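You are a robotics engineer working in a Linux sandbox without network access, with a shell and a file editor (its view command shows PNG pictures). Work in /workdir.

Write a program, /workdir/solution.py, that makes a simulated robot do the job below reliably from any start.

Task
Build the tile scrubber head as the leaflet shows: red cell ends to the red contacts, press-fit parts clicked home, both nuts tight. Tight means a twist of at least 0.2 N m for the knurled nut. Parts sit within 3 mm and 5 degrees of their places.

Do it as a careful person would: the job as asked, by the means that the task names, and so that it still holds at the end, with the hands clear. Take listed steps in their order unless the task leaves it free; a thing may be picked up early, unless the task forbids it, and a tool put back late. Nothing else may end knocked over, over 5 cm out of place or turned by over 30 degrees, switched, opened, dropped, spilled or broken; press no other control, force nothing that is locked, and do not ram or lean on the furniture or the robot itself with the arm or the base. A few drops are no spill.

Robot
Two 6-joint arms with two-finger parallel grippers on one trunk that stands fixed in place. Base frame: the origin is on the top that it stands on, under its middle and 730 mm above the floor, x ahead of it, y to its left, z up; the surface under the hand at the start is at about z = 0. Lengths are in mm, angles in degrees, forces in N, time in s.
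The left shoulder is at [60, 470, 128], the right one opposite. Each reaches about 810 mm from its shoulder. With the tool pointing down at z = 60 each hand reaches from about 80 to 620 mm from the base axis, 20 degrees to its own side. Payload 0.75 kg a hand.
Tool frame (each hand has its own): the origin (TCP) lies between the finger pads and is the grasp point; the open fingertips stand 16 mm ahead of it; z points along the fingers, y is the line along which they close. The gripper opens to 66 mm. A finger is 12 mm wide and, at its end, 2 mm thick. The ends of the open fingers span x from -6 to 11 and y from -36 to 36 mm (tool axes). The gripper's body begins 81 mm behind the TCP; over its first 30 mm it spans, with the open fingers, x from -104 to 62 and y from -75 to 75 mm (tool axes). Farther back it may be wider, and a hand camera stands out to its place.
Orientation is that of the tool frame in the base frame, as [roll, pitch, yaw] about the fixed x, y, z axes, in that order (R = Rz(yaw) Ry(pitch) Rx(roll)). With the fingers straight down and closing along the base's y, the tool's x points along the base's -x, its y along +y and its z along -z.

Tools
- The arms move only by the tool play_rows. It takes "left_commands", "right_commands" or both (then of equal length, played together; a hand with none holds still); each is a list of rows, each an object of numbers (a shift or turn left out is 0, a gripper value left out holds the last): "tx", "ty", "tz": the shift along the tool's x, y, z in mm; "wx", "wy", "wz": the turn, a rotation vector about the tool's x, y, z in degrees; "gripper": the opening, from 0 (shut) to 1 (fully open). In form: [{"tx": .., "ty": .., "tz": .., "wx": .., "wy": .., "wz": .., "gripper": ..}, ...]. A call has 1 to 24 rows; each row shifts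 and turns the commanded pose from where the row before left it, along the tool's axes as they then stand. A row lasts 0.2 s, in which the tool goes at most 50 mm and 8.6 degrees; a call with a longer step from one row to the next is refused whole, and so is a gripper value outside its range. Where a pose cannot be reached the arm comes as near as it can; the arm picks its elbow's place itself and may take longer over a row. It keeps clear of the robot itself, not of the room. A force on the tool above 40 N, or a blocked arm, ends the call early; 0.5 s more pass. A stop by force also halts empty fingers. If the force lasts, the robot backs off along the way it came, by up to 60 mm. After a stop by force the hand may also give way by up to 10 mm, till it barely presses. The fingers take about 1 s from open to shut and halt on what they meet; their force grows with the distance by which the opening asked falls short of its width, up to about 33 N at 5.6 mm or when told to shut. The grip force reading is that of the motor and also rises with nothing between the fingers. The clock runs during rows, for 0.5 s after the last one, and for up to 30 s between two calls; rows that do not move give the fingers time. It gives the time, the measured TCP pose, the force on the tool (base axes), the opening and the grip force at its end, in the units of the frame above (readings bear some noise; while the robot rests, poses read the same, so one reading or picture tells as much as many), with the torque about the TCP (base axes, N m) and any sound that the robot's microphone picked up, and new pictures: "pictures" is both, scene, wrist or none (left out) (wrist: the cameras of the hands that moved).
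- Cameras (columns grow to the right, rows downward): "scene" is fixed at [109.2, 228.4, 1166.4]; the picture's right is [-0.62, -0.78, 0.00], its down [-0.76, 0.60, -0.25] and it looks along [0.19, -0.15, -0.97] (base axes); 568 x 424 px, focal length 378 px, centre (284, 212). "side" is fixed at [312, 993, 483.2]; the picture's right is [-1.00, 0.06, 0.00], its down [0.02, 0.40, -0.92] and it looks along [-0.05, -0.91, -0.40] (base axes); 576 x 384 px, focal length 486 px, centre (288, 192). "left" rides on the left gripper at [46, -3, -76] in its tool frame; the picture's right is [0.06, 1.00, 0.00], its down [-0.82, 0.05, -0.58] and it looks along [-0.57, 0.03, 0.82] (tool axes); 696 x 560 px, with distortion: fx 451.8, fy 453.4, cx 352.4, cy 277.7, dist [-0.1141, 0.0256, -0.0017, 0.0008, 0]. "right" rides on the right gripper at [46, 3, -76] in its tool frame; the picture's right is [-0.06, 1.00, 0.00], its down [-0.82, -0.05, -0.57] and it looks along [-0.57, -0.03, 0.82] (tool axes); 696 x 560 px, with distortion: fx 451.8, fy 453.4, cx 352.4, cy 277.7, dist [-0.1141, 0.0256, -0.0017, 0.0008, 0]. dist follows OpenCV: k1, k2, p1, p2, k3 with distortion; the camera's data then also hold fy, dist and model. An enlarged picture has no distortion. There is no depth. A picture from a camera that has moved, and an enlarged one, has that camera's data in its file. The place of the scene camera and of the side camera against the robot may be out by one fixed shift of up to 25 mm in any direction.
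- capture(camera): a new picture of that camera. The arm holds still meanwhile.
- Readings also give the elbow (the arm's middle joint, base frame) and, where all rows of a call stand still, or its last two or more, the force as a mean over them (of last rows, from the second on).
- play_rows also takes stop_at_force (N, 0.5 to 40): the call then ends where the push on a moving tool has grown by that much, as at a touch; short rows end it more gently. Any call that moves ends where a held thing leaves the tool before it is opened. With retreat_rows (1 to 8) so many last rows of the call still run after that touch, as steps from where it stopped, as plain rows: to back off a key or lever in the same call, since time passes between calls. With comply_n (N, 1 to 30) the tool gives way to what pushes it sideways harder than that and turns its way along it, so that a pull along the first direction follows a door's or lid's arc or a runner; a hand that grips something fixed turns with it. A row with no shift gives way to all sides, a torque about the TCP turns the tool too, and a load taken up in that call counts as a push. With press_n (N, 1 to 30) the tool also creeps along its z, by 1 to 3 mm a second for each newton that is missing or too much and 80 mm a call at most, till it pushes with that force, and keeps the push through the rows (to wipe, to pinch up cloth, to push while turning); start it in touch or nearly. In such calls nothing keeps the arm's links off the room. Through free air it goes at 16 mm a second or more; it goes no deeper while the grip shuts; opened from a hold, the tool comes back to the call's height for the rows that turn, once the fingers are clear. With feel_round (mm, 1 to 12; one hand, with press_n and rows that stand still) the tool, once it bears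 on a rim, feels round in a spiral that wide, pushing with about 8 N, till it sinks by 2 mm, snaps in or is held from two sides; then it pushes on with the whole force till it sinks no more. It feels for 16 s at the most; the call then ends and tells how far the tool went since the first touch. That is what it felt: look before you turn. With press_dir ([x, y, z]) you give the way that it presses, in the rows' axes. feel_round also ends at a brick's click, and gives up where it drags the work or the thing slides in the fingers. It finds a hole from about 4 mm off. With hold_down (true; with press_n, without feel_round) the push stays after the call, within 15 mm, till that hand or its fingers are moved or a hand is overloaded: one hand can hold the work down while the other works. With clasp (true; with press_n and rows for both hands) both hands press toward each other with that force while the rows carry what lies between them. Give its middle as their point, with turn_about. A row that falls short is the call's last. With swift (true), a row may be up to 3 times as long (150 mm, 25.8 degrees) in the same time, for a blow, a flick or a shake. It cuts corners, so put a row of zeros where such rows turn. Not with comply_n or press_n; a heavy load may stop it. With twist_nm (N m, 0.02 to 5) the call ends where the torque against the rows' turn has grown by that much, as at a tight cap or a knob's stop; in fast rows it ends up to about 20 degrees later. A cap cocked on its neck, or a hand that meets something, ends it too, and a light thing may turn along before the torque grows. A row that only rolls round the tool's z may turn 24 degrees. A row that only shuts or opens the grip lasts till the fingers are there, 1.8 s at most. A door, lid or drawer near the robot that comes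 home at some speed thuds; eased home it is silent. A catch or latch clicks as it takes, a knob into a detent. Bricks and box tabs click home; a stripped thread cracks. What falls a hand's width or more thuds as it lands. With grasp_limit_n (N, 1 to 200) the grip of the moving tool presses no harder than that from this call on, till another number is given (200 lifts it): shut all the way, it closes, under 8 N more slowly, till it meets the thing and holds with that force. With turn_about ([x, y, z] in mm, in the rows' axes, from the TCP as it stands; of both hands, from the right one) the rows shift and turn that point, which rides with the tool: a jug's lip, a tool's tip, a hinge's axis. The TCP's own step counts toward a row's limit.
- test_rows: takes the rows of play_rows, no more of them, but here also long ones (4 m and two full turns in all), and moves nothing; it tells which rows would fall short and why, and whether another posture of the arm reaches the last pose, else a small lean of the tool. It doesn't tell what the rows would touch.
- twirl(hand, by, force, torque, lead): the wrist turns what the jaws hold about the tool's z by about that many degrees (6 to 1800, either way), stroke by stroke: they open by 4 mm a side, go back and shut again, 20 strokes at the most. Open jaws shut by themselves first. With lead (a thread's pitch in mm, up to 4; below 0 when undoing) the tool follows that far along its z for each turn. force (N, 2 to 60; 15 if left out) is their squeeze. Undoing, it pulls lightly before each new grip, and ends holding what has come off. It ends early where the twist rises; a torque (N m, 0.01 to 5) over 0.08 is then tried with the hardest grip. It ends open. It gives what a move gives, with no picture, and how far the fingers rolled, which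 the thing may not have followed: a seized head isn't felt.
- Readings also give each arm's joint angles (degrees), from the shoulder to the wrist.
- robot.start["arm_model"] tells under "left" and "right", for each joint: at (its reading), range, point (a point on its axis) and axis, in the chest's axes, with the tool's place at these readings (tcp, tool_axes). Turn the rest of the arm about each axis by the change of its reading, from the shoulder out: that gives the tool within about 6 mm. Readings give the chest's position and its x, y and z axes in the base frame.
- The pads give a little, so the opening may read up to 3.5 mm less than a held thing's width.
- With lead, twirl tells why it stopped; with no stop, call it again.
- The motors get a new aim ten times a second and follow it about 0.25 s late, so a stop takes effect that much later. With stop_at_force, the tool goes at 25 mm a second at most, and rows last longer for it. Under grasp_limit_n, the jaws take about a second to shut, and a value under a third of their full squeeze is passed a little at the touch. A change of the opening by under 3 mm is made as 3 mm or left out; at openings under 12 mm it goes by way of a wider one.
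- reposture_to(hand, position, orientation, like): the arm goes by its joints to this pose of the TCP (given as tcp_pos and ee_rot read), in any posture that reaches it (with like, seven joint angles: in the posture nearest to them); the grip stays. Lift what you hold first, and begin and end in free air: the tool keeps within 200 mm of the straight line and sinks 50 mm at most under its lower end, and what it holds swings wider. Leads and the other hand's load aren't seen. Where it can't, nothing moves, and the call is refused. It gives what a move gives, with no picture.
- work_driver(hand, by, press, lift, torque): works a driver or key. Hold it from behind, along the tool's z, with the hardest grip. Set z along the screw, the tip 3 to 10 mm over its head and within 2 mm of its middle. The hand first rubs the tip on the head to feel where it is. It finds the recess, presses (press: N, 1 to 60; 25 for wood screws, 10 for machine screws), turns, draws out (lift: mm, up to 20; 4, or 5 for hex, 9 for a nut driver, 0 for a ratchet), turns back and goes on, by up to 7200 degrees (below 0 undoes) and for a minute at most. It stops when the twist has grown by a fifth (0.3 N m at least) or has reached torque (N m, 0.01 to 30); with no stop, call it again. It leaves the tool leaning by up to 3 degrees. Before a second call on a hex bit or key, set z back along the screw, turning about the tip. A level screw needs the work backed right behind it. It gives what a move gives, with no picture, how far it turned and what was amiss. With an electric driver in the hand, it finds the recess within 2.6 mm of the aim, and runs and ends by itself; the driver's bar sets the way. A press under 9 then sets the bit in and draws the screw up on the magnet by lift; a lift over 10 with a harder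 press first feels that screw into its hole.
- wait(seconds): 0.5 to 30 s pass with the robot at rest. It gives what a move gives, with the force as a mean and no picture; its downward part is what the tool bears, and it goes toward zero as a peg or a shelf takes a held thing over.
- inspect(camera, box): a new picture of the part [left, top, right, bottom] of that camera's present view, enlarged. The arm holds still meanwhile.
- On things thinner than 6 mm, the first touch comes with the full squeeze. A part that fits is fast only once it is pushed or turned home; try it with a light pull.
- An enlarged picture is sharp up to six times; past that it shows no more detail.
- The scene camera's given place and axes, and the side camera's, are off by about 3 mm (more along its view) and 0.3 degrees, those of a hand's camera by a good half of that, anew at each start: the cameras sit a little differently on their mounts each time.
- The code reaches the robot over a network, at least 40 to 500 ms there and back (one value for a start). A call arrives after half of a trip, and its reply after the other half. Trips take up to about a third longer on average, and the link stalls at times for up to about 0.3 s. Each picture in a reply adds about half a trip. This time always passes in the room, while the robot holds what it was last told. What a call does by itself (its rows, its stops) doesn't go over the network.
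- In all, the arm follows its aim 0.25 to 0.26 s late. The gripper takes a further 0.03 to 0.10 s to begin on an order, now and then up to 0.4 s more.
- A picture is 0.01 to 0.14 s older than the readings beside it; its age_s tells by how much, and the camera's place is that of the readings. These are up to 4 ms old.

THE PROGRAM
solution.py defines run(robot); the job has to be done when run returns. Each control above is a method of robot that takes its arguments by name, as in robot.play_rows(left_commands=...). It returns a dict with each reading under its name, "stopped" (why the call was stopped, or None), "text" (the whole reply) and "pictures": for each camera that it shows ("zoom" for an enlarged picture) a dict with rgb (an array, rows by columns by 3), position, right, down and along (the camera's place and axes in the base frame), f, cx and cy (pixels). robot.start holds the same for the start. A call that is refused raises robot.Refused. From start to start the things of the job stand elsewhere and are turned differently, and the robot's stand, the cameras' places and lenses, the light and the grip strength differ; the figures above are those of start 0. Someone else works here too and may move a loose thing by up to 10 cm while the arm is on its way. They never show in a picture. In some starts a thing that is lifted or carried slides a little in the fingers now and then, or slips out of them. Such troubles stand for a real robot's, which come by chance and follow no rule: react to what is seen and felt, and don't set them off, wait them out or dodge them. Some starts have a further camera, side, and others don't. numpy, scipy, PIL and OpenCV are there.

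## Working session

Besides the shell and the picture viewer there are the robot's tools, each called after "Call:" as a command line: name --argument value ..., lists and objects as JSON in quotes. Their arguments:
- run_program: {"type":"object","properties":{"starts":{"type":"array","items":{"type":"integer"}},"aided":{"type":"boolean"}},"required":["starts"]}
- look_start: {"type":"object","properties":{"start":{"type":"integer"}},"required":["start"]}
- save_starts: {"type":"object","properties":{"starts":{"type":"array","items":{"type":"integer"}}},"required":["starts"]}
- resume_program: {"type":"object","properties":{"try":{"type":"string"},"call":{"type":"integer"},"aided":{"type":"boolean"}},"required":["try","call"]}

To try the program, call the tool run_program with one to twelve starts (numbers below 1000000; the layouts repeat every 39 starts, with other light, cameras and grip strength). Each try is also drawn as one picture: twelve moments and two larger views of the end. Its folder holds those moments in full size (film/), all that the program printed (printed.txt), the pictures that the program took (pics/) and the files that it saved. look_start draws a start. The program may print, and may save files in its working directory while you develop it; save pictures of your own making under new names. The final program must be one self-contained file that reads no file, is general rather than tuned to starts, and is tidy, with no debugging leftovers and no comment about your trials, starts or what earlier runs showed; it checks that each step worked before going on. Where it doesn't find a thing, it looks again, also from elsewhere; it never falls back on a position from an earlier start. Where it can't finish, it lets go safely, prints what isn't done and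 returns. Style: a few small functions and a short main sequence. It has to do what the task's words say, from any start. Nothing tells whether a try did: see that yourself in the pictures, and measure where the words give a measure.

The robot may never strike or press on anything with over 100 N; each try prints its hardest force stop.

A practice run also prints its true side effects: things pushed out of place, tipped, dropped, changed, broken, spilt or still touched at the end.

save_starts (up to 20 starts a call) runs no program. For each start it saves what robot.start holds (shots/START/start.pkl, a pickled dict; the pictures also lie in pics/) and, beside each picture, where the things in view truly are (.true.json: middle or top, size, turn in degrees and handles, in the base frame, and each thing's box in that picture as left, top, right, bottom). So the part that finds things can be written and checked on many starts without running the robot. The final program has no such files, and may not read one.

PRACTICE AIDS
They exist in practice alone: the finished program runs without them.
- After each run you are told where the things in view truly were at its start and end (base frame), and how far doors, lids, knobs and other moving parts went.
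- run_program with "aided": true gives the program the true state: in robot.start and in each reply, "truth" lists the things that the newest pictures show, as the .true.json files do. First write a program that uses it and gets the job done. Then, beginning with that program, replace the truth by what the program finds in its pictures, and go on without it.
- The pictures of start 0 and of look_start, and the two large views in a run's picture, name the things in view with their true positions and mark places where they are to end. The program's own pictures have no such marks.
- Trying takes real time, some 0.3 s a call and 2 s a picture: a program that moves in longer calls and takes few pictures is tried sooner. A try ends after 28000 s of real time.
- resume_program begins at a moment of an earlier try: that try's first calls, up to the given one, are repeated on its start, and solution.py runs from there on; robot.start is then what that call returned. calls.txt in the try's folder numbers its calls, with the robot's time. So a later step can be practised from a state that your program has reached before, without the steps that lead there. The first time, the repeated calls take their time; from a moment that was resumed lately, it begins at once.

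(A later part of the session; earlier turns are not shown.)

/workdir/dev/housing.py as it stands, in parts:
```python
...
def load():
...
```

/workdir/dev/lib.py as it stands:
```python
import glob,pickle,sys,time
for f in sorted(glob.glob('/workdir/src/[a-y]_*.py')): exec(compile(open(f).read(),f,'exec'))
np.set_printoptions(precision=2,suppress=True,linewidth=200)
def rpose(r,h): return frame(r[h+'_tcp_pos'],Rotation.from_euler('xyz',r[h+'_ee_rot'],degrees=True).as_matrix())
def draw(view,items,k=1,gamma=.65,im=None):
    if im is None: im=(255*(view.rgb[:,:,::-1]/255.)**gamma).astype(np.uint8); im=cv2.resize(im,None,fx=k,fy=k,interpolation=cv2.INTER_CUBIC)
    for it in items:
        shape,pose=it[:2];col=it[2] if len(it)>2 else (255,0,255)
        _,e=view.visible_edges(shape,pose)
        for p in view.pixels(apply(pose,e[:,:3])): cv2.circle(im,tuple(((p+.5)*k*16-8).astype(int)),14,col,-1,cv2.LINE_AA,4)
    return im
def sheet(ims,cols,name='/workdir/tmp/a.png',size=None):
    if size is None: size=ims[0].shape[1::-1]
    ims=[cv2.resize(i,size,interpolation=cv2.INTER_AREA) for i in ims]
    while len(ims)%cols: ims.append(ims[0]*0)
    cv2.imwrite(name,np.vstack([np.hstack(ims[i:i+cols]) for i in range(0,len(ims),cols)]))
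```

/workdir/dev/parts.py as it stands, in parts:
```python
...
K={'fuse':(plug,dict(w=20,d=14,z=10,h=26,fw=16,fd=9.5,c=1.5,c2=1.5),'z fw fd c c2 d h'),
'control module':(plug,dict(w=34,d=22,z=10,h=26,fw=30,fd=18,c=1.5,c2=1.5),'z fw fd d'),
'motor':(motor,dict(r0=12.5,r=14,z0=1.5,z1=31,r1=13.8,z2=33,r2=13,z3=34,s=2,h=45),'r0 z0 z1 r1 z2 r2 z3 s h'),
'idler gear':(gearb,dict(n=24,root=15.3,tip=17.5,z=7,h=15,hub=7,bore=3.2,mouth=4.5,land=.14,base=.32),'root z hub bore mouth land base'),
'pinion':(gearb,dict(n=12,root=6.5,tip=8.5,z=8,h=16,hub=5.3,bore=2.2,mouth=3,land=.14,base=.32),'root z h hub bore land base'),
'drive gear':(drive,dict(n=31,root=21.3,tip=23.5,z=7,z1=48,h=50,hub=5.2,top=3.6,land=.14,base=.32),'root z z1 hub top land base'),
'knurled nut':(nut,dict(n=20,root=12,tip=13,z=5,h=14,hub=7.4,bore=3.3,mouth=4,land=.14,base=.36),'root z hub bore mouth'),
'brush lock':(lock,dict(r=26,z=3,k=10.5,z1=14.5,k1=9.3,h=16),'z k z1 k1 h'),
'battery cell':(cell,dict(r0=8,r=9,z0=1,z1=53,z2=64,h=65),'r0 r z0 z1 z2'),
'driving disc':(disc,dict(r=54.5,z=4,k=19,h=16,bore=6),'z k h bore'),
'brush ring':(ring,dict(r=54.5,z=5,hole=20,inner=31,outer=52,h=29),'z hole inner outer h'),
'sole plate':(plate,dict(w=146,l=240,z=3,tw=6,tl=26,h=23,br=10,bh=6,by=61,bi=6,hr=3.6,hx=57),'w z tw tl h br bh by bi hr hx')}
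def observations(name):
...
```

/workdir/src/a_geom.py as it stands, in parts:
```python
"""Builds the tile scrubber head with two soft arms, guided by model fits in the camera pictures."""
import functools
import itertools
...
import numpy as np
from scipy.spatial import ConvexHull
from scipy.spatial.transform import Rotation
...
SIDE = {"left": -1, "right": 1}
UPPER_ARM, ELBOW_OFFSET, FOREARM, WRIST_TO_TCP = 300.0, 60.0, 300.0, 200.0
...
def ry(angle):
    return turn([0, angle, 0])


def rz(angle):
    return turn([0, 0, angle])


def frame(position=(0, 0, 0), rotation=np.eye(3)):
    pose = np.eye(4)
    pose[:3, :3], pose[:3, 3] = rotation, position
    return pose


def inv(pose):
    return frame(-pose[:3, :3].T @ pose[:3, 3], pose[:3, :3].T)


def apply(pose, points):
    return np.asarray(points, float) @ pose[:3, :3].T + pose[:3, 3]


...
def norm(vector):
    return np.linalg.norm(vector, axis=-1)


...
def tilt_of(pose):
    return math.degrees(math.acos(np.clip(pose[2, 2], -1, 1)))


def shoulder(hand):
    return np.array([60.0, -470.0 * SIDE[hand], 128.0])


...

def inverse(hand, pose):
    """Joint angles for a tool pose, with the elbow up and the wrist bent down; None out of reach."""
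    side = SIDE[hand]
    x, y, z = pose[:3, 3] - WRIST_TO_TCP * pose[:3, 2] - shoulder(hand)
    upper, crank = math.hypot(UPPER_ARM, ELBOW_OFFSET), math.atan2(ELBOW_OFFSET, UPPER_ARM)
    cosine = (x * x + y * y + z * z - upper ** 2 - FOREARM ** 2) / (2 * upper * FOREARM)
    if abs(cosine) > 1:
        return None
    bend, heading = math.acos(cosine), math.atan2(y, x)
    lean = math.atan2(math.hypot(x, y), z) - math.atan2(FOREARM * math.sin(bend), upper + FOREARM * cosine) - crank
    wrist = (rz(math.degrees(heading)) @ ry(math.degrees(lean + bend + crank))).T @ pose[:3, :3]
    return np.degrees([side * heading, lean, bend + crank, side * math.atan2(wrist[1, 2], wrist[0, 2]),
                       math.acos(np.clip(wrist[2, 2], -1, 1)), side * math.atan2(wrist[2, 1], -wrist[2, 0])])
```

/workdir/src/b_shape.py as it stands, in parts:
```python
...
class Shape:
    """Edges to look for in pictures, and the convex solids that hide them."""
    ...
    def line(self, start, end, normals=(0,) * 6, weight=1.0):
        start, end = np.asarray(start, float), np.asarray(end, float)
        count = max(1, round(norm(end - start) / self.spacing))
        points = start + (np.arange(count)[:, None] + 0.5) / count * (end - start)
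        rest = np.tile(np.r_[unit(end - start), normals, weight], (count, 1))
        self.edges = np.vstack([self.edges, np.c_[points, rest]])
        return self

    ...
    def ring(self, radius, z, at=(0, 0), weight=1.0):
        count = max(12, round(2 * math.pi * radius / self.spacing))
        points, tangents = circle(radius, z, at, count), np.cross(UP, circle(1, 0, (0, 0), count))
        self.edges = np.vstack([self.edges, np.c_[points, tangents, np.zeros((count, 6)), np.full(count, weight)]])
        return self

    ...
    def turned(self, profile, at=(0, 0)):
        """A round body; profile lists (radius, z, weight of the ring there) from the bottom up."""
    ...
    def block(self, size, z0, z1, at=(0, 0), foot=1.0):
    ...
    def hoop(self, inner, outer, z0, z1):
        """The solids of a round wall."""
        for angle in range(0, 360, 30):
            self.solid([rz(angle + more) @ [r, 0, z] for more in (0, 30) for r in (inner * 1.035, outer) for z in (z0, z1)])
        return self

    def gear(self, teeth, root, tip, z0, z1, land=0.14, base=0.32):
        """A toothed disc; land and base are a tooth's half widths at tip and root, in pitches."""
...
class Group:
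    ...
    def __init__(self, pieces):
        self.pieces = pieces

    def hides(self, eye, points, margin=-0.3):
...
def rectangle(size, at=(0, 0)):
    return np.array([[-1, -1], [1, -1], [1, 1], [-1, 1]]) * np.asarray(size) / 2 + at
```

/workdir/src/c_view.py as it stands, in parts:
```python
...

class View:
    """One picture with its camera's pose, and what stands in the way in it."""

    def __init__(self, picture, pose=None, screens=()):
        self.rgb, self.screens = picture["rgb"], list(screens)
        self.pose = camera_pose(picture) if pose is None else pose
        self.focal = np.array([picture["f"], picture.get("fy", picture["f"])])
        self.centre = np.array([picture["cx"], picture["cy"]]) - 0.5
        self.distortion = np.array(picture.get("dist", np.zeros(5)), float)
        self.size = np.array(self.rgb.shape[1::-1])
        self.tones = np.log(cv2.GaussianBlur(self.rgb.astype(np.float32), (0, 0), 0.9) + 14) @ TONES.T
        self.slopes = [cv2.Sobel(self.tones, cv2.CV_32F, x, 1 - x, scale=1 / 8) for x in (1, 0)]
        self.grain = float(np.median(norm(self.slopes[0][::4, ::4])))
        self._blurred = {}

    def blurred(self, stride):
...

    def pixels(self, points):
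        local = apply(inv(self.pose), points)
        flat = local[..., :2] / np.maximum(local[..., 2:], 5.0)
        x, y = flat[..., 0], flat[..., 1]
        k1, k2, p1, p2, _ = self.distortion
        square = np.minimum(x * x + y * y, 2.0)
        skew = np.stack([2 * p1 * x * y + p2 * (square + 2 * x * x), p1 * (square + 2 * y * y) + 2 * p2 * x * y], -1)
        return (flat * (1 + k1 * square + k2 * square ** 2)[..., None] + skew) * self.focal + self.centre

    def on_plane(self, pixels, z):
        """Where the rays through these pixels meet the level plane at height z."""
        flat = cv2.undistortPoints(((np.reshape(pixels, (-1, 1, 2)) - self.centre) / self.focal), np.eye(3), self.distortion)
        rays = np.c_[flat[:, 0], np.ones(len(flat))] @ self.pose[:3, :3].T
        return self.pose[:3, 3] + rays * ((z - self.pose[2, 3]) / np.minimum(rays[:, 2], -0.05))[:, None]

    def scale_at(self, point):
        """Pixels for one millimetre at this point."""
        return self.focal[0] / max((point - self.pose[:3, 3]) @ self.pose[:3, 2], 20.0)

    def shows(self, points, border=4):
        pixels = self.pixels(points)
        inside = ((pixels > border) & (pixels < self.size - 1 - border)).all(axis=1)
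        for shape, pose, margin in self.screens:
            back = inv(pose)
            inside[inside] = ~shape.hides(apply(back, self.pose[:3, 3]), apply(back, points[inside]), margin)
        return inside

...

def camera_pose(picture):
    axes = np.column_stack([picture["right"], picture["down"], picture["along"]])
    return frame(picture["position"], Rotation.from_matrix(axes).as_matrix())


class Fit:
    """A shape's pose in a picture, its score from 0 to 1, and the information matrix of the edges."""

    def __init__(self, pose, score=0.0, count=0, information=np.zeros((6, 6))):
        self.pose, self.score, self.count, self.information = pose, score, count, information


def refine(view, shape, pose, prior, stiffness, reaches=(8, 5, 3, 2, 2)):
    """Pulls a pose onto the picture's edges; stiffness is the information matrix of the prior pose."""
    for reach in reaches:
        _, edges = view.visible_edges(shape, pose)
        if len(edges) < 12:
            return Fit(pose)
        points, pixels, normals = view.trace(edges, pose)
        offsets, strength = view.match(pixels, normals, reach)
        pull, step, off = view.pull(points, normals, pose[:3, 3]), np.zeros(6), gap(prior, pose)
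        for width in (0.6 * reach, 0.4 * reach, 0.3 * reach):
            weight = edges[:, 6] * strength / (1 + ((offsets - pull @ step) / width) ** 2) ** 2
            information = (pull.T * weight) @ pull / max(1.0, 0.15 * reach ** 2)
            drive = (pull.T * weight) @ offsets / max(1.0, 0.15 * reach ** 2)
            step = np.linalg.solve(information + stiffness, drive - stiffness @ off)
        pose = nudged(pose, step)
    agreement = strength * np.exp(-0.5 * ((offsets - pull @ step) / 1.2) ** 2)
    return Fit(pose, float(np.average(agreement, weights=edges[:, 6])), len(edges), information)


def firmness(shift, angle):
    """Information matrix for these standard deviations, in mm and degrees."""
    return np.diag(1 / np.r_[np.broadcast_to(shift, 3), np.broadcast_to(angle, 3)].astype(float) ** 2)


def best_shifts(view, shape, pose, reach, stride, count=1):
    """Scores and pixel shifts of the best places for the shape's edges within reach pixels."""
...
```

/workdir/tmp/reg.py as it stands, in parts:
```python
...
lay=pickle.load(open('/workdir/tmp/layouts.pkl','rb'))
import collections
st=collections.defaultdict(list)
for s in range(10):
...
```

```bash
cd /workdir; cat > src/d_parts.py <<'E'
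# ---------------------------------------------------------------- the parts, in the housing's frame
# The world's origin is the middle of the housing's underside, on the board's top.

TABLE, DECK, RIM, BOSS = -17.0, 22.0, 54.0, 37.4
IDLER_PINS, DRIVE_PINS, STUDS = [(0, 18.3), (0, -18.3)], [(0, 61), (0, -61)], [(-57, 0), (57, 0)]
CRADLES, WELL, FUSE_SOCKET, MODULE_SOCKET = [(-43.7, 56), (-43.7, -56)], (27.2, 18.3), (44.8, 79.4), (44.8, -56)


def box(x, y, z):
    return list(itertools.product(x, y, z))


def housing_shape():
    shape, inside = Shape(2.5), rectangle((140.1, 235.7))
    shape.outline(inside, RIM).outline(inside, DECK).ring(14.35, DECK, WELL).solid(box((-70, 70), (-118, 118), (0, DECK)))
    for k in (-1, 1):
        shape.line([k * 73.96, -112, RIM], [k * 73.96, 112, RIM]).line([-65, k * 121.8, RIM], [65, k * 121.8, RIM])
        shape.solid(box((k * 70.05, k * 73.96), (-121.8, 121.8), (0, RIM)))
        shape.solid(box((-73.96, 73.96), (k * 117.85, k * 121.8), (0, RIM)))
    for at in IDLER_PINS + DRIVE_PINS:
        shape.turned([(6.38, DECK, 1), (6.38, BOSS, 1), (2.93, BOSS, 1), (2.93, 49.4, 0), (1.92, 50.56, 1)], at)
    for at in STUDS:
        shape.turned([(7.08, DECK, 1), (7.08, 54.36, 1), (3.18, 54.36, 1), (3.18, 70.4, 0), (2.06, 71.58, 1)], at)
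    for x, y in CRADLES:
        shape.block((10.65, 51.85), DECK, 24.47, (x, y), foot=0)
        for k in (-1, 1):
            shape.block((15.86, 3.8), DECK, 38.86, (x, y + k * 35.82))
            for across in (-11.08, 11.08):
                shape.block((2.78, 5.6), DECK, 35.12, (x + across, y + k * 24.43))
    for at, outer, inner in ((FUSE_SOCKET, (18.06, 24.13), (10.57, 17.04)), (MODULE_SOCKET, (26.08, 38.28), (18.8, 31.3))):
        shape.block(outer, DECK, 31.44, at).outline(rectangle(inner, at), 31.44)
    return shape


def plug_shape(body, foot):
    sole = rectangle(np.subtract(foot, 3.6))
    shape = Shape(1.0).block(body, 10, 26).block(foot, 1.8, 9.99).outline(sole, 0, 0.5)
    return shape.solid(np.vstack([np.c_[sole, np.zeros(4)], np.c_[rectangle(foot), np.full(4, 1.8)]]))


def gear_shapes(teeth, root, tip, z0, z1, hub, bore=0.0, mouth=0.0):
    """The shape with its teeth, and a rough one without them."""
    middle = (root + tip) / 2
    shapes = Shape(1.0).gear(teeth, root, tip, z0, z1), Shape(1.5).turned([(middle, z0, 1), (middle, z1, 1)])
    for shape in shapes:
        shape.turned(hub)
        if bore:
            shape.ring(bore, max(z1, hub[-1][1]) + 0.01).ring(mouth, -0.01)
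    return shapes


def ring_shape():
    shape = Shape(2.5).ring(54.5, 0).ring(54.5, 8.5, weight=0.5).ring(20.3, 8.51).ring(20.3, 0)
    shape.ring(32.4, 29, weight=0.4).ring(53.3, 29, weight=0.4)
    return shape.hoop(20.3, 54.5, 0, 8.5).hoop(32.4, 53.3, 8.5, 28.8)


def plate_shape():
    shape = Shape(2.5).block((146, 240), 0, 3, foot=0.5).block((6.15, 25.7), 3, 22.5, foot=0.7)
    for at in DRIVE_PINS:
        shape.turned([(10.15, 3, 0.5), (10.15, 4.7, 1)], at).ring(6.1, 4.71, at)
    for at in STUDS:
        shape.ring(3.8, 3.01, at)
    return shape


def attitudes(most_tilt, step, spins):
    """Rotations that cover all directions of an axis up to a tilt, with these spins about the axis."""
    found = []
    for tilt in np.arange(0, most_tilt + 1, step):
        count = max(1, round(360 / step * math.sin(math.radians(tilt))))
        found += [rz(360 * k / count) @ ry(tilt) @ rz(spin) for k in range(count) for spin in spins]
    return np.array(found)


Handle = collections.namedtuple("Handle", "width low high yaw offset", defaults=(0, 0))


class Kind:
    """A sort of part. Rests are the directions, in its own axes, that may point up when it lies flat."""

    def __init__(self, name, shapes, colours, handles, rests, teeth=0, boxy=False):
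        self.name, self.colours, self.handles, self.teeth, self.boxy = name, colours, handles, teeth, boxy
        self.shape, self.rough = shapes if teeth else (shapes, shapes)
        self.rests = np.array(rests, float)
        points = np.vstack([self.shape.edges[:, :3], *self.shape.solids])
        self.corners = points[ConvexHull(points, qhull_options="C-0.05").vertices]
        self.middle = np.array([0, 0, points[:, 2].max() / 2])
        self.radius = norm(points - self.middle).max()
        tilt = 180 if len(rests) > 1 else 45
        if self.radius > 100:
            self.attitudes = attitudes(0, 15, range(0, 180, 5))
        else:
            self.attitudes = attitudes(tilt, 22.5, np.arange(8) * 22.5) if boxy else attitudes(tilt, 15, [0])


STANDS, LIES, HEADS = (0, 0, 1), (-1, 0, 0), (0, 0, -1)
FLANKS = [LIES, (1, 0, 0), (0, 1, 0), (0, -1, 0)]
HOUSING = housing_shape()
FUSE = Kind("fuse", plug_shape((20, 14), (15.9, 9.6)), ["yellow"], [Handle(14, 10, 26), Handle(20, 10, 26, 90)],
            [STANDS, HEADS, *FLANKS], boxy=True)
MODULE = Kind("control module", plug_shape((34, 22), (29.8, 17.7)), ["green"], [Handle(22, 10, 26), Handle(34, 10, 26, 90)],
              [STANDS, HEADS, *FLANKS], boxy=True)
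MOTOR = Kind("motor", Shape(1.0).turned([(11.9, 0, 0.5), (14, 2, 0.5), (14, 31.1, 1), (13.7, 31.11, 0), (13.7, 32.9, 0.5),
                                         (13.4, 33.9, 0.5), (2, 33.9, 0.5), (2, 45, 1)]),
             ["dark", "white"], [Handle(28, 2, 32)], [STANDS, LIES])
CELL = Kind("cell", Shape(1.0).turned([(8, 0, 0.5), (8.9, 1, 0.5), (8.9, 52.7, 1), (8.9, 64, 0.5), (8, 65, 0.5)]),
            ["blue", "red"], [Handle(17.8, 26, 39)], [LIES, STANDS])
IDLER = Kind("idler gear", gear_shapes(24, 15.5, 17.5, 0, 7.4, [(7.2, 7.4, 0.5), (7.2, 15, 1)], 3.08, 4.15), ["white"],
             [Handle(14.4, 7.4, 15), Handle(34.6, 0, 7.4)], [STANDS, LIES, HEADS], teeth=24)
PINION = Kind("pinion", gear_shapes(12, 6.55, 8.5, 0, 8, [(5.3, 8, 0.5), (5.3, 16, 1)], 2.2, 3), ["yellow"],
              [Handle(10.6, 8, 16), Handle(16.6, 0, 8)], [STANDS, LIES, HEADS], teeth=12)
DRIVE = Kind("drive gear", gear_shapes(31, 21.45, 23.5, 0, 7, [(5.35, 7, 0.5), (5.35, 47.7, 0.7), (3.65, 50, 0.7)]), ["orange"],
             [Handle(10.7, 7, 47.7)], [STANDS, LIES], teeth=31)
PLATE = Kind("sole plate", plate_shape(), ["grey"], [Handle(6.15, 3, 22.5, 90)], [STANDS], boxy=True)
NUT = Kind("knurled nut", gear_shapes(20, 12.24, 13, 4.4, 14, [(7.4, 0, 1), (7.4, 4.4, 0.5)], 3.28, 4.13), ["yellow"],
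           [Handle(25.8, 4.4, 14)], [STANDS, LIES, HEADS], teeth=20)
DISC = Kind("driving disc", Shape(2.5).turned([(54.5, 0, 1), (54.5, 4, 1), (19.5, 4, 0.7), (19.5, 16, 1)]).ring(6.8, 16.01),
            ["dark"], [Handle(39, 4, 16)], [STANDS])
RING = Kind("brush ring", ring_shape(), ["white", "yellow", "grey"], [Handle(21, 8.5, 29, 0, 42.8)], [STANDS])
LOCK = Kind("brush lock", Shape(1.5).turned([(26, 0, 1), (26, 1.8, 1), (10.5, 1.8, 0.5), (10.5, 14.2, 0.5), (9.25, 16, 0.5)]),
            ["red"], [Handle(21, 1.8, 14.2)], [STANDS, HEADS])
E
python3 - <<'E'
s=open('/workdir/src/a_geom.py').read()
s=s.replace("import functools","import collections\nimport functools")
s=s.replace('''def inverse(hand, pose):'''+s.split('def inverse(hand, pose):')[1],'''def inverse(hand, poses):
    """Joint angles for tool poses, with the elbow up and the wrist bent down; NaN out of reach."""
    side = SIDE[hand]
    x, y, z = np.moveaxis(poses[..., :3, 3] - WRIST_TO_TCP * poses[..., :3, 2] - shoulder(hand), -1, 0)
    upper, crank = math.hypot(UPPER_ARM, ELBOW_OFFSET), math.atan2(ELBOW_OFFSET, UPPER_ARM)
    cosine = (x * x + y * y + z * z - upper ** 2 - FOREARM ** 2) / (2 * upper * FOREARM)
    bend, heading = np.arccos(np.where(np.abs(cosine) < 1, cosine, np.nan)), np.arctan2(y, x)
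    lean = np.arctan2(np.hypot(x, y), z) - np.arctan2(FOREARM * np.sin(bend), upper + FOREARM * cosine) - crank
    pitch = lean + bend + crank
    across = np.stack([-np.sin(heading), np.cos(heading), 0 * heading], -1)
    along = np.stack([np.cos(heading) * np.sin(pitch), np.sin(heading) * np.sin(pitch), np.cos(pitch)], -1)
    wrist = np.stack([np.cross(across, along), across, along], -2) @ poses[..., :3, :3]
    return np.degrees(np.stack([
        side * heading, lean, bend + crank, side * np.arctan2(wrist[..., 1, 2], wrist[..., 0, 2]),
        np.arccos(np.clip(wrist[..., 2, 2], -1, 1)), side * np.arctan2(wrist[..., 2, 1], -wrist[..., 2, 0])], -1))
''')
open('/workdir/src/a_geom.py','w').write(s)
s=open('/workdir/src/c_view.py').read()
s=s.replace('''

class View:
    """One picture with its camera's pose, and what stands in the way in it."""

    def __init__(self, picture, pose=None, screens=()):
        self.rgb, self.screens = picture["rgb"], list(screens)
''','''PALETTE = {  # lightness, redness and yellowness, against the board's
    "board": [(0, 0, 0), (-0.6, 0.02, 0.05), (-0.3, 0.2, 0.05)],
    "table": [(0.1, -0.1, -0.21), (-0.25, -0.09, -0.18), (-0.7, -0.07, -0.14)],
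    "grey": [(0.1, -0.24, -0.42), (-0.1, -0.24, -0.42)],
    "dark": [(-0.35, -0.22, -0.39), (-0.7, -0.22, -0.39), (-1.2, -0.17, -0.3)],
    "white": [(0.15, -0.18, -0.3), (0.45, -0.19, -0.31), (0.5, -0.23, -0.4)],
    "yellow": [(0, 0.05, 0.55), (-0.1, 0.03, 1.0), (-0.7, 0.08, 0.55), (0.4, -0.05, 0.45)],
    "orange": [(-0.2, 0.54, 0.74), (-0.5, 0.62, 1.1), (0.1, 0.38, 0.4)],
    "red": [(-0.42, 1.09, 0.24), (0, 0.6, -0.05)],
    "green": [(-0.45, -1.1, -0.24), (-0.1, -0.8, -0.25)],
    "blue": [(-0.1, -0.65, -1.05), (0.3, -0.4, -0.75)],
    "teal": [(-0.2, -1.03, -0.76), (-0.8, -0.85, -0.6)],
}
TONE_STEP, TONE_CELLS = np.array([0.08, 0.025, 0.025], np.float32), np.array([41, 121, 121])


@functools.cache
def colour_table():
    """The index of the nearest palette colour for each cell of tones."""
    names = np.array([index for index, tones in enumerate(PALETTE.values()) for _ in tones], np.uint8)
    cells = (np.moveaxis(np.indices(TONE_CELLS), 0, -1) - TONE_CELLS // 2) * TONE_STEP
    weights = [0.3, 1, 1]
    return names[cKDTree(np.vstack(list(PALETTE.values())) * weights).query(cells * weights)[1]]


class View:
    """One picture with its camera's pose, the board's tone in that camera, and what stands in the way."""

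    def __init__(self, picture, pose=None, screens=(), board=None):
        self.rgb, self.screens, self.board = picture["rgb"], list(screens), board
''')
s=s.replace('''    def pixels(self, points):''','''    def tone_at(self, points):
        """The commonest warm tone at these points."""
        x, y = self.pixels(points[self.shows(points)]).astype(int).T
        tones = self.tones[y, x]
        kin = (norm((tones[:, None] - tones)[..., 1:]) < 0.05) & (tones[:, 2] > 0.15)
        return np.median(tones[kin[kin.sum(axis=1).argmax()]], axis=0)

    @functools.cached_property
    def colours(self):
        """Each pixel's index in the palette."""
        cells = np.clip((self.tones - self.board) / TONE_STEP + TONE_CELLS / 2, 0, TONE_CELLS - 1).astype(np.int16)
        return colour_table()[cells[..., 0], cells[..., 1], cells[..., 2]]

    def likeness(self, colours):
        """1 where the picture has one of these colours, -1 where not, 0 where the view is blocked."""
        like = np.array([1 if name in colours else -1 for name in PALETTE], np.int8)[self.colours]
        for shape, pose, _ in self.screens:
            self.paint(like, shape, pose, 0)
        return like

    def paint(self, canvas, shape, pose, value):
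        for solid in shape.solids:
            fill(canvas, self.pixels(apply(pose, solid)), value)

    def pixels(self, points):''')
s=s.replace('''def camera_pose(picture):''','''def fill(canvas, pixels, value):
    cv2.fillConvexPoly(canvas, cv2.convexHull((pixels * 8).astype(np.int32)), value, shift=3)


def camera_pose(picture):''')
s=s.replace('''    """A shape's pose in a picture, its score from 0 to 1, and the information matrix of the edges."""

    def __init__(self, pose, score=0.0, count=0, information=np.zeros((6, 6))):
        self.pose, self.score, self.count, self.information = pose, score, count, information
''','''    """A shape's pose in a picture, the share and the length (mm) of its edges that agree, and their information matrix."""

    def __init__(self, pose, score=0.0, evidence=-1e3, information=np.zeros((6, 6))):
        self.pose, self.score, self.evidence, self.information = pose, score, evidence, information
''')
s=s.replace('''    return Fit(pose, float(np.average(agreement, weights=edges[:, 6])), len(edges), information)
''','''    cell = max(2.0, shape.spacing * view.scale_at(pose[:3, 3]))
    _, index, crowd = np.unique((pixels // cell) @ [1, 4096], return_inverse=True, return_counts=True)
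    evidence = ((agreement - 0.25) / crowd[index]).sum() * cell / view.scale_at(pose[:3, 3])
    return Fit(pose, float(np.average(agreement, weights=edges[:, 6])), evidence, information)
''')
open('/workdir/src/c_view.py','w').write(s)
s=open('/workdir/src/a_geom.py').read()
s=s.replace("import ConvexHull","import ConvexHull, cKDTree")
open('/workdir/src/a_geom.py','w').write(s)
s=open('/workdir/src/b_shape.py').read()
s=s.replace("        self.pieces = pieces\n","        self.pieces, self.spacing = pieces, 2.5\n")
open('/workdir/src/b_shape.py','w').write(s)
E
cat > src/e_find.py <<'E'
# ---------------------------------------------------------------- heights, and finding parts

class Terrain:
    """The height of everything over the table, on a grid of millimetres."""
    CORNER, CELLS = np.array([-520, -700]), np.array([880, 1400])

    def __init__(self, pieces, under=None):
        self.heights = np.full(self.CELLS, TABLE, np.float32) if under is None else under.heights.copy()
        for shape, pose in pieces:
            planes, starts = shape.planes
            for solid, faces in zip(shape.solids, np.split(planes, starts[1:])):
                normals = faces[:, :3] @ pose[:3, :3].T
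                self.raise_to(apply(pose, solid), normals, faces[:, 3] - normals @ pose[:3, 3])

    def raise_to(self, corners, normals, offsets):
        low, high = self.cells(corners.min(axis=0)), self.cells(corners.max(axis=0)) + 1
        x, y = np.ogrid[low[0]:high[0], low[1]:high[1]]
        top, bottom = np.full(high - low, np.inf), np.full(high - low, -np.inf)
        for (a, b, c), offset in zip(normals, offsets):
            z = -(a * (x + self.CORNER[0]) + b * (y + self.CORNER[1]) + offset) / (c if abs(c) > 1e-4 else 1e-4)
            top, bottom = (np.minimum(top, z), bottom) if c > -1e-4 else (top, np.maximum(bottom, z))
        patch = self.heights[low[0]:high[0], low[1]:high[1]]
        np.maximum(patch, top, out=patch, where=top >= bottom, casting="unsafe")

    def cells(self, points):
        return np.clip(points[..., :2] - self.CORNER + 0.5, 0, self.CELLS - 1).astype(np.int32)

    def grown(self, margin):
        wider = Terrain([], self)
        wider.heights = cv2.dilate(self.heights, cv2.getStructuringElement(cv2.MORPH_ELLIPSE, (2 * margin + 1,) * 2))
        return wider

    def clearance(self, points):
        """The least height over the terrain in each set of points."""
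        cells = self.cells(points)
        return (points[..., 2] - self.heights[cells[..., 0], cells[..., 1]]).min(axis=-1)


def grounded(view, kind, poses, terrain):
    """The poses, slid along the line of sight till the part touches the terrain."""
    poses = poses.copy()
    corners = kind.corners @ poses[:, :3, :3].swapaxes(1, 2)
    sight = poses[:, :3, 3] + poses[:, :3, :3] @ kind.middle - view.pose[:3, 3]
    for _ in range(2):
        height = np.clip(terrain.clearance(corners + poses[:, None, :3, 3]), -40, 40)
        poses[:, :3, 3] -= sight * (height / np.minimum(sight[:, 2], -0.3 * norm(sight)))[:, None]
    return poses


def posed(kind, middle, rotations):
    poses = np.tile(np.eye(4), (len(rotations), 1, 1))
    poses[:, :3, :3], poses[:, :3, 3] = rotations, middle - rotations @ kind.middle
    return poses


def cover(view, kind, like, poses, reach):
    """Shifts each pose by up to reach (mm) to where its outline best covers the part's colours; gives covers and poses."""
    middle = apply(poses[0], kind.middle)
    scale, inner = view.scale_at(middle), 24
    outer = inner + math.ceil(16 * reach / kind.radius)
    half = round(outer / 16 * kind.radius * scale)
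    zoom, centre = outer / half, view.pixels(middle).round()
    crop = cv2.warpAffine(like.view(np.uint8), np.c_[np.eye(2), half - centre], (2 * half, 2 * half), flags=cv2.INTER_NEAREST)
    patch = cv2.resize(crop.view(np.int8).astype(np.float32), (2 * outer, 2 * outer), interpolation=cv2.INTER_AREA)
    outlines = [(view.pixels(solid @ poses[:, :3, :3].swapaxes(1, 2) + poses[:, None, :3, 3]) - centre + 0.5) * zoom + inner - 0.5
                for solid in kind.rough.solids]
    covers, poses = np.zeros(len(poses)), poses.copy()
    for index, pose in enumerate(poses):
        template = np.zeros((2 * inner, 2 * inner), np.float32)
        for outline in outlines:
            fill(template, outline[index], 1)
        _, best, _, place = cv2.minMaxLoc(cv2.matchTemplate(patch, template, cv2.TM_CCORR))
        covers[index] = best / (math.pi * 16 ** 2)
        pose[:3, 3] += view.pose[:3, :2] @ (np.array(place) + inner - outer) / zoom / scale
    return covers, poses


def polish(view, kind, pose, stiffness):
    """The fit of a part's full shape, teeth and all, from a pose that is nearly right."""
    reaches = np.maximum(view.scale_at(pose[:3, 3]) * np.array([1.2, 0.8, 0.6, 0.5, 0.4]), 2)
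    starts = [pose @ frame(rotation=rz(90 * k / kind.teeth)) for k in range(4)] if kind.teeth else [pose]
    best = max((refine(view, kind.shape, start, start, stiffness, reaches[:2]) for start in starts), key=lambda fit: fit.evidence)
    return refine(view, kind.shape, best.pose, best.pose, stiffness, reaches[2:])


def search(view, kind, like, poses, reach, stiffness, tries=10):
    """The best fit of a part near one of these poses; its merit joins the edges' and the colours' evidence."""
    def rated(fits):
        covers, _ = cover(view, kind, like, np.array([fit.pose for fit in fits]), 1.0)
        for fit, share in zip(fits, covers):
            fit.merit = fit.evidence / (2 * math.pi * kind.radius) + share
        return sorted(fits, key=lambda fit: -fit.merit)

    covers, poses = cover(view, kind, like, poses, reach)
    size = min(kind.radius, 30) * view.scale_at(poses[0, :3, 3])
    reaches = np.maximum(size * np.array([0.16, 0.11, 0.08]), 2.5)
    rough = rated([refine(view, kind.rough, pose, pose, stiffness, reaches) for pose in poses[np.argsort(-covers)[:tries]]])
    unlike = [fit for fit in rough if fit.pose[:3, 2] @ rough[0].pose[:3, 2] < 0.8 or kind.boxy and fit is not rough[0]]
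    return rated([polish(view, kind, fit.pose, stiffness) for fit in rough[:1] + unlike[:2]])[0]


def seeds(view, kind, like, scale):
    """Pixels where the part's colours gather in a spot of its size, the clearest first."""
    step = max(1, int(kind.radius * scale / 6))
    own = cv2.resize((like > 0).view(np.uint8) * 255, None, fx=1 / step, fy=1 / step, interpolation=cv2.INTER_AREA) / 255
    sigma = 0.45 * kind.radius * scale / step
    spots = cv2.GaussianBlur(own, (0, 0), sigma) - cv2.GaussianBlur(own, (0, 0), 2.2 * sigma)
    y, x = np.nonzero((spots == cv2.dilate(spots, np.ones((5, 5)))) & (spots > 0.12))
    return (np.c_[x, y][np.argsort(-spots[y, x])] + 0.5) * step - 0.5


def locate(view, kind, terrain, wanted, around, known=(), most=3):
    """Fits of a loose part at those spots of its colours for which wanted(point) holds, the best first."""
    like = view.likeness(kind.colours)
    for shape, pose in known:
        view.paint(like, shape, pose, -1)
    spots = seeds(view, kind, like, view.scale_at(around))
    points = [point for point in view.on_plane(spots, around[2]) if wanted(point)] if len(spots) else []
    stiffness = firmness((6, 6, max(6.0, 0.01 * norm(around - view.pose[:3, 3]))), 10)
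    fits = [search(view, kind, like, grounded(view, kind, posed(kind, point, kind.attitudes), terrain), 0.5 * kind.radius, stiffness)
            for point in points[:most]]
    return sorted(fits, key=lambda fit: -fit.merit)
E
cat > dev/tsurvey.py <<'E'
exec(open('/workdir/dev/lib.py').read())
lay=pickle.load(open('/workdir/tmp/layouts.pkl','rb'))
BOARD=Shape().solid(box((-165,165),(-455,455),(TABLE,0)))
G=Terrain([(BOARD,np.eye(4)),(HOUSING,np.eye(4))])
def scene(s):
    L=pickle.load(open(f'/workdir/runs/010_start{s}/log.pkl','rb'))
    v=View(L['mosaic']);H=frame([*lay[s][:2],17])
    c=best_shifts(v,HOUSING,H,48,3,2)
    p=H.copy();p[:3,3]=v.on_plane(v.pixels(H[:3,3])+c[0][1],17)[0]
    f=refine(v,HOUSING,p,p,firmness(25,(.3,.3,3)),(6,4,3,2,2,2))
    v.pose=inv(f.pose)@v.pose
    v.board=v.tone_at(np.array([[x,y,0.] for x in range(-150,160,20) for y in range(-440,450,20)]))
    return v,L['start']['truth'],H
ORDER=[(PLATE,1),(RING,2),(DISC,2),(LOCK,2),(DRIVE,2),(CELL,2),(IDLER,2),(MODULE,1),(MOTOR,1),(NUT,2),(FUSE,1),(PINION,1)]
if __name__=='__main__':
  for s in map(int,sys.argv[1:]):
    v,truth,H=scene(s);known=[(HOUSING,np.eye(4))];items=[];print('start',s)
    for kind,n in ORDER:
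        t=time.time()
        fits=locate(v,kind,G,lambda p:-300<p[0]<180 and abs(p[1])<600,np.array([0,0,10.]),known,n+3)
        out=[]
        for i,f in enumerate(fits):
            m=apply(f.pose,kind.middle);c=[t for t in truth if norm(np.array(t['centre'][:2])-H[:2,3]-m[:2])<12]
            out.append('%.2f/%.2f(%d,%d,%d t%d%s)'%(f.merit,f.score,*m,tilt_of(f.pose),' ='+c[0]['name'][:5]+' t%d z%d'%(c[0]['tilt'],c[0]['centre'][2]-17) if c else ''))
            if i<n:
                items.append((kind.shape,f.pose))
                if kind not in(NUT,FUSE): known.append((kind.rough,f.pose))
        print('  %-6s %.1fs'%(kind.name[:6],time.time()-t),*out)
    cv2.imwrite(f'/workdir/tmp/s{s}.png',draw(v,items))
E
python3 dev/tsurvey.py 0 2
```

```text
start 0
  sole p 0.4s 0.95/0.65(-132,375,23 t0 =sole  t0 z12)
  brush  0.6s 1.51/0.66(75,-211,30 t1 =brush t0 z15) 1.44/0.66(113,-368,28 t1 =brush t0 z15) -0.67/0.05(-215,263,33 t47) -0.74/0.03(-238,263,39 t46) -0.85/0.10(70,318,56 t45)
  drivin 0.4s 1.79/0.76(-168,-375,19 t17 =drivi t18 z7) 1.76/0.78(-73,-212,18 t0 =drivi t0 z8) 0.77/0.18(-291,442,23 t22) 0.72/0.17(-291,434,22 t30) 0.54/0.09(-278,461,25 t28)
  brush  0.5s 1.86/0.85(-128,143,26 t1) 1.83/0.85(-22,191,16 t5 =brush t0 z8) 0.01/0.29(-124,-86,20 t75) -0.06/0.17(-124,37,24 t79)
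  drive  0.3s 0.68/0.44(44,180,42 t177) 0.62/0.43(47,260,50 t164 =drive t0 z25)
  cell   0.3s 0.87/0.82(-122,-66,-7 t78) 0.76/0.81(-123,59,4 t85 =batte t5 z13)
  idler  0.7s 1.40/0.56(50,336,39 t8 =idler t0 z8) 1.14/0.48(133,251,20 t162 =idler t0 z8) 0.24/0.03(-199,237,-7 t166) 0.21/0.15(-172,158,0 t115) 0.13/0.06(-229,305,-3 t121)
  contro 0.3s 0.84/0.76(155,-10,-12 t23)
  motor  0.6s 0.44/0.48(95,1,32 t18) 0.21/0.14(-182,245,3 t120) 0.04/0.16(-178,160,20 t11) 0.02/0.12(-231,305,2 t132)
  knurle 0.5s 1.50/0.69(-161,-170,19 t3) 1.43/0.67(-9,435,30 t1 =knurl t0 z7) 0.92/0.34(109,175,9 t141 =fuse t90 z7) 0.33/0.34(108,436,13 t96 =pinio t0 z8)
  fuse   1.1s 1.25/0.69(109,175,13 t84 =fuse t90 z7) 0.71/0.40(-160,-168,20 t30) 0.69/0.36(-7,435,27 t25 =knurl t0 z7) 0.38/0.50(108,433,13 t23 =pinio t0 z8)
  pinion 0.5s 0.77/0.40(111,436,8 t17 =pinio t0 z8) 0.64/0.26(108,173,15 t43 =fuse t90 z7) 0.61/0.26(1,441,19 t49 =knurl t0 z7) 0.52/0.22(-155,-177,11 t135)
start 2
  sole p 0.2s 0.97/0.68(-62,305,25 t0 =sole  t0 z12)
  brush  0.6s 1.38/0.65(87,-442,31 t0 =brush t0 z15) 1.34/0.64(75,-214,35 t3 =brush t0 z15) -0.07/0.06(-310,-40,28 t43) -0.85/0.09(-204,-10,26 t44) -0.98/0.05(-148,284,45 t47)
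  drivin 0.4s 1.85/0.81(-72,-360,17 t0 =drivi t0 z8) 1.75/0.83(-72,-215,20 t1 =drivi t0 z8) 0.63/0.21(-284,-450,29 t25) 0.36/0.35(-276,442,25 t40) 0.04/0.34(112,532,29 t49)
  brush  0.5s 1.91/0.85(135,180,15 t3 =brush t0 z8) 1.22/0.70(176,259,7 t38) 0.06/0.30(-124,-87,28 t88) 0.02/0.32(-125,35,29 t90)
  drive  0.3s 0.70/0.43(60,259,43 t174) 0.60/0.33(58,168,50 t14 =drive t0 z25)
  cell   0.3s 0.81/0.79(-124,61,6 t90 =batte t4 z13) 0.80/0.79(-124,-60,12 t88)
  idler  0.7s 1.39/0.53(-175,282,25 t33 =idler t39 z0) 0.97/0.59(56,453,25 t54 =idler t56 z2) 0.23/0.19(-173,15,17 t89) 0.12/0.04(-244,-53,-6 t136) 0.04/0.32(-169,150,2 t89)
  contro 0.3s 0.91/0.87(151,15,5 t15 =contr t0 z13)
  motor  0.6s 0.85/0.57(120,499,0 t87 =motor t90 z-3) 0.54/0.21(-249,432,3 t88) 0.44/0.40(101,0,6 t4) 0.10/0.06(-244,-48,2 t131)
  knurle 0.5s 0.84/0.33(-78,158,13 t64 =fuse t90 z7) 0.61/0.69(-173,-318,13 t86) 0.48/0.67(-177,43,1 t90 =knurl t90 z-5) 0.35/0.44(99,386,11 t91 =pinio t0 z8)
  fuse   1.1s 1.16/0.76(-75,160,0 t90 =fuse t90 z7) 0.49/0.54(-178,41,-7 t176 =knurl t90 z-5) 0.48/0.45(99,381,17 t154 =pinio t0 z8) 0.47/0.51(-173,-321,11 t174)
  pinion 0.5s 0.68/0.43(98,383,10 t151 =pinio t0 z8) 0.66/0.51(-174,-322,15 t41) 0.64/0.51(-179,39,1 t46 =knurl t90 z-5) 0.55/0.18(-72,157,10 t71 =fuse t90 z7)
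```

```bash
cd /workdir; cat > tmp/crop.py <<'E'
exec(open('/workdir/dev/tsurvey.py').read().split("if __name__")[0])
ims=[]
for s in (0,2):
    v,truth,H=scene(s);im=cv2.imread(f'/workdir/tmp/s{s}.png');raw=draw(v,[])
    lab=np.array([[60,110,150],[120,120,130],[170,170,170],[40,40,40],[255,255,255],[0,220,220],[0,120,255],[0,0,220],[0,200,0],[255,60,0],[150,150,0]],np.uint8)[v.colours]
    for t in truth:
        if t['name'] in ('drive gear','motor','pinion','idler gear','knurled nut'):
            u,w=v.pixels(np.array(t['centre'])-H[:3,3]).astype(int);k=50 if 'drive' in t['name'] else 36
            ims.append(np.vstack([cv2.resize(i[w-k:w+k,u-k:u+k],(220,220),interpolation=cv2.INTER_CUBIC) for i in (raw,im,lab)]))
sheet(ims,7)
E
python3 tmp/crop.py
```

```text
(no output)
```

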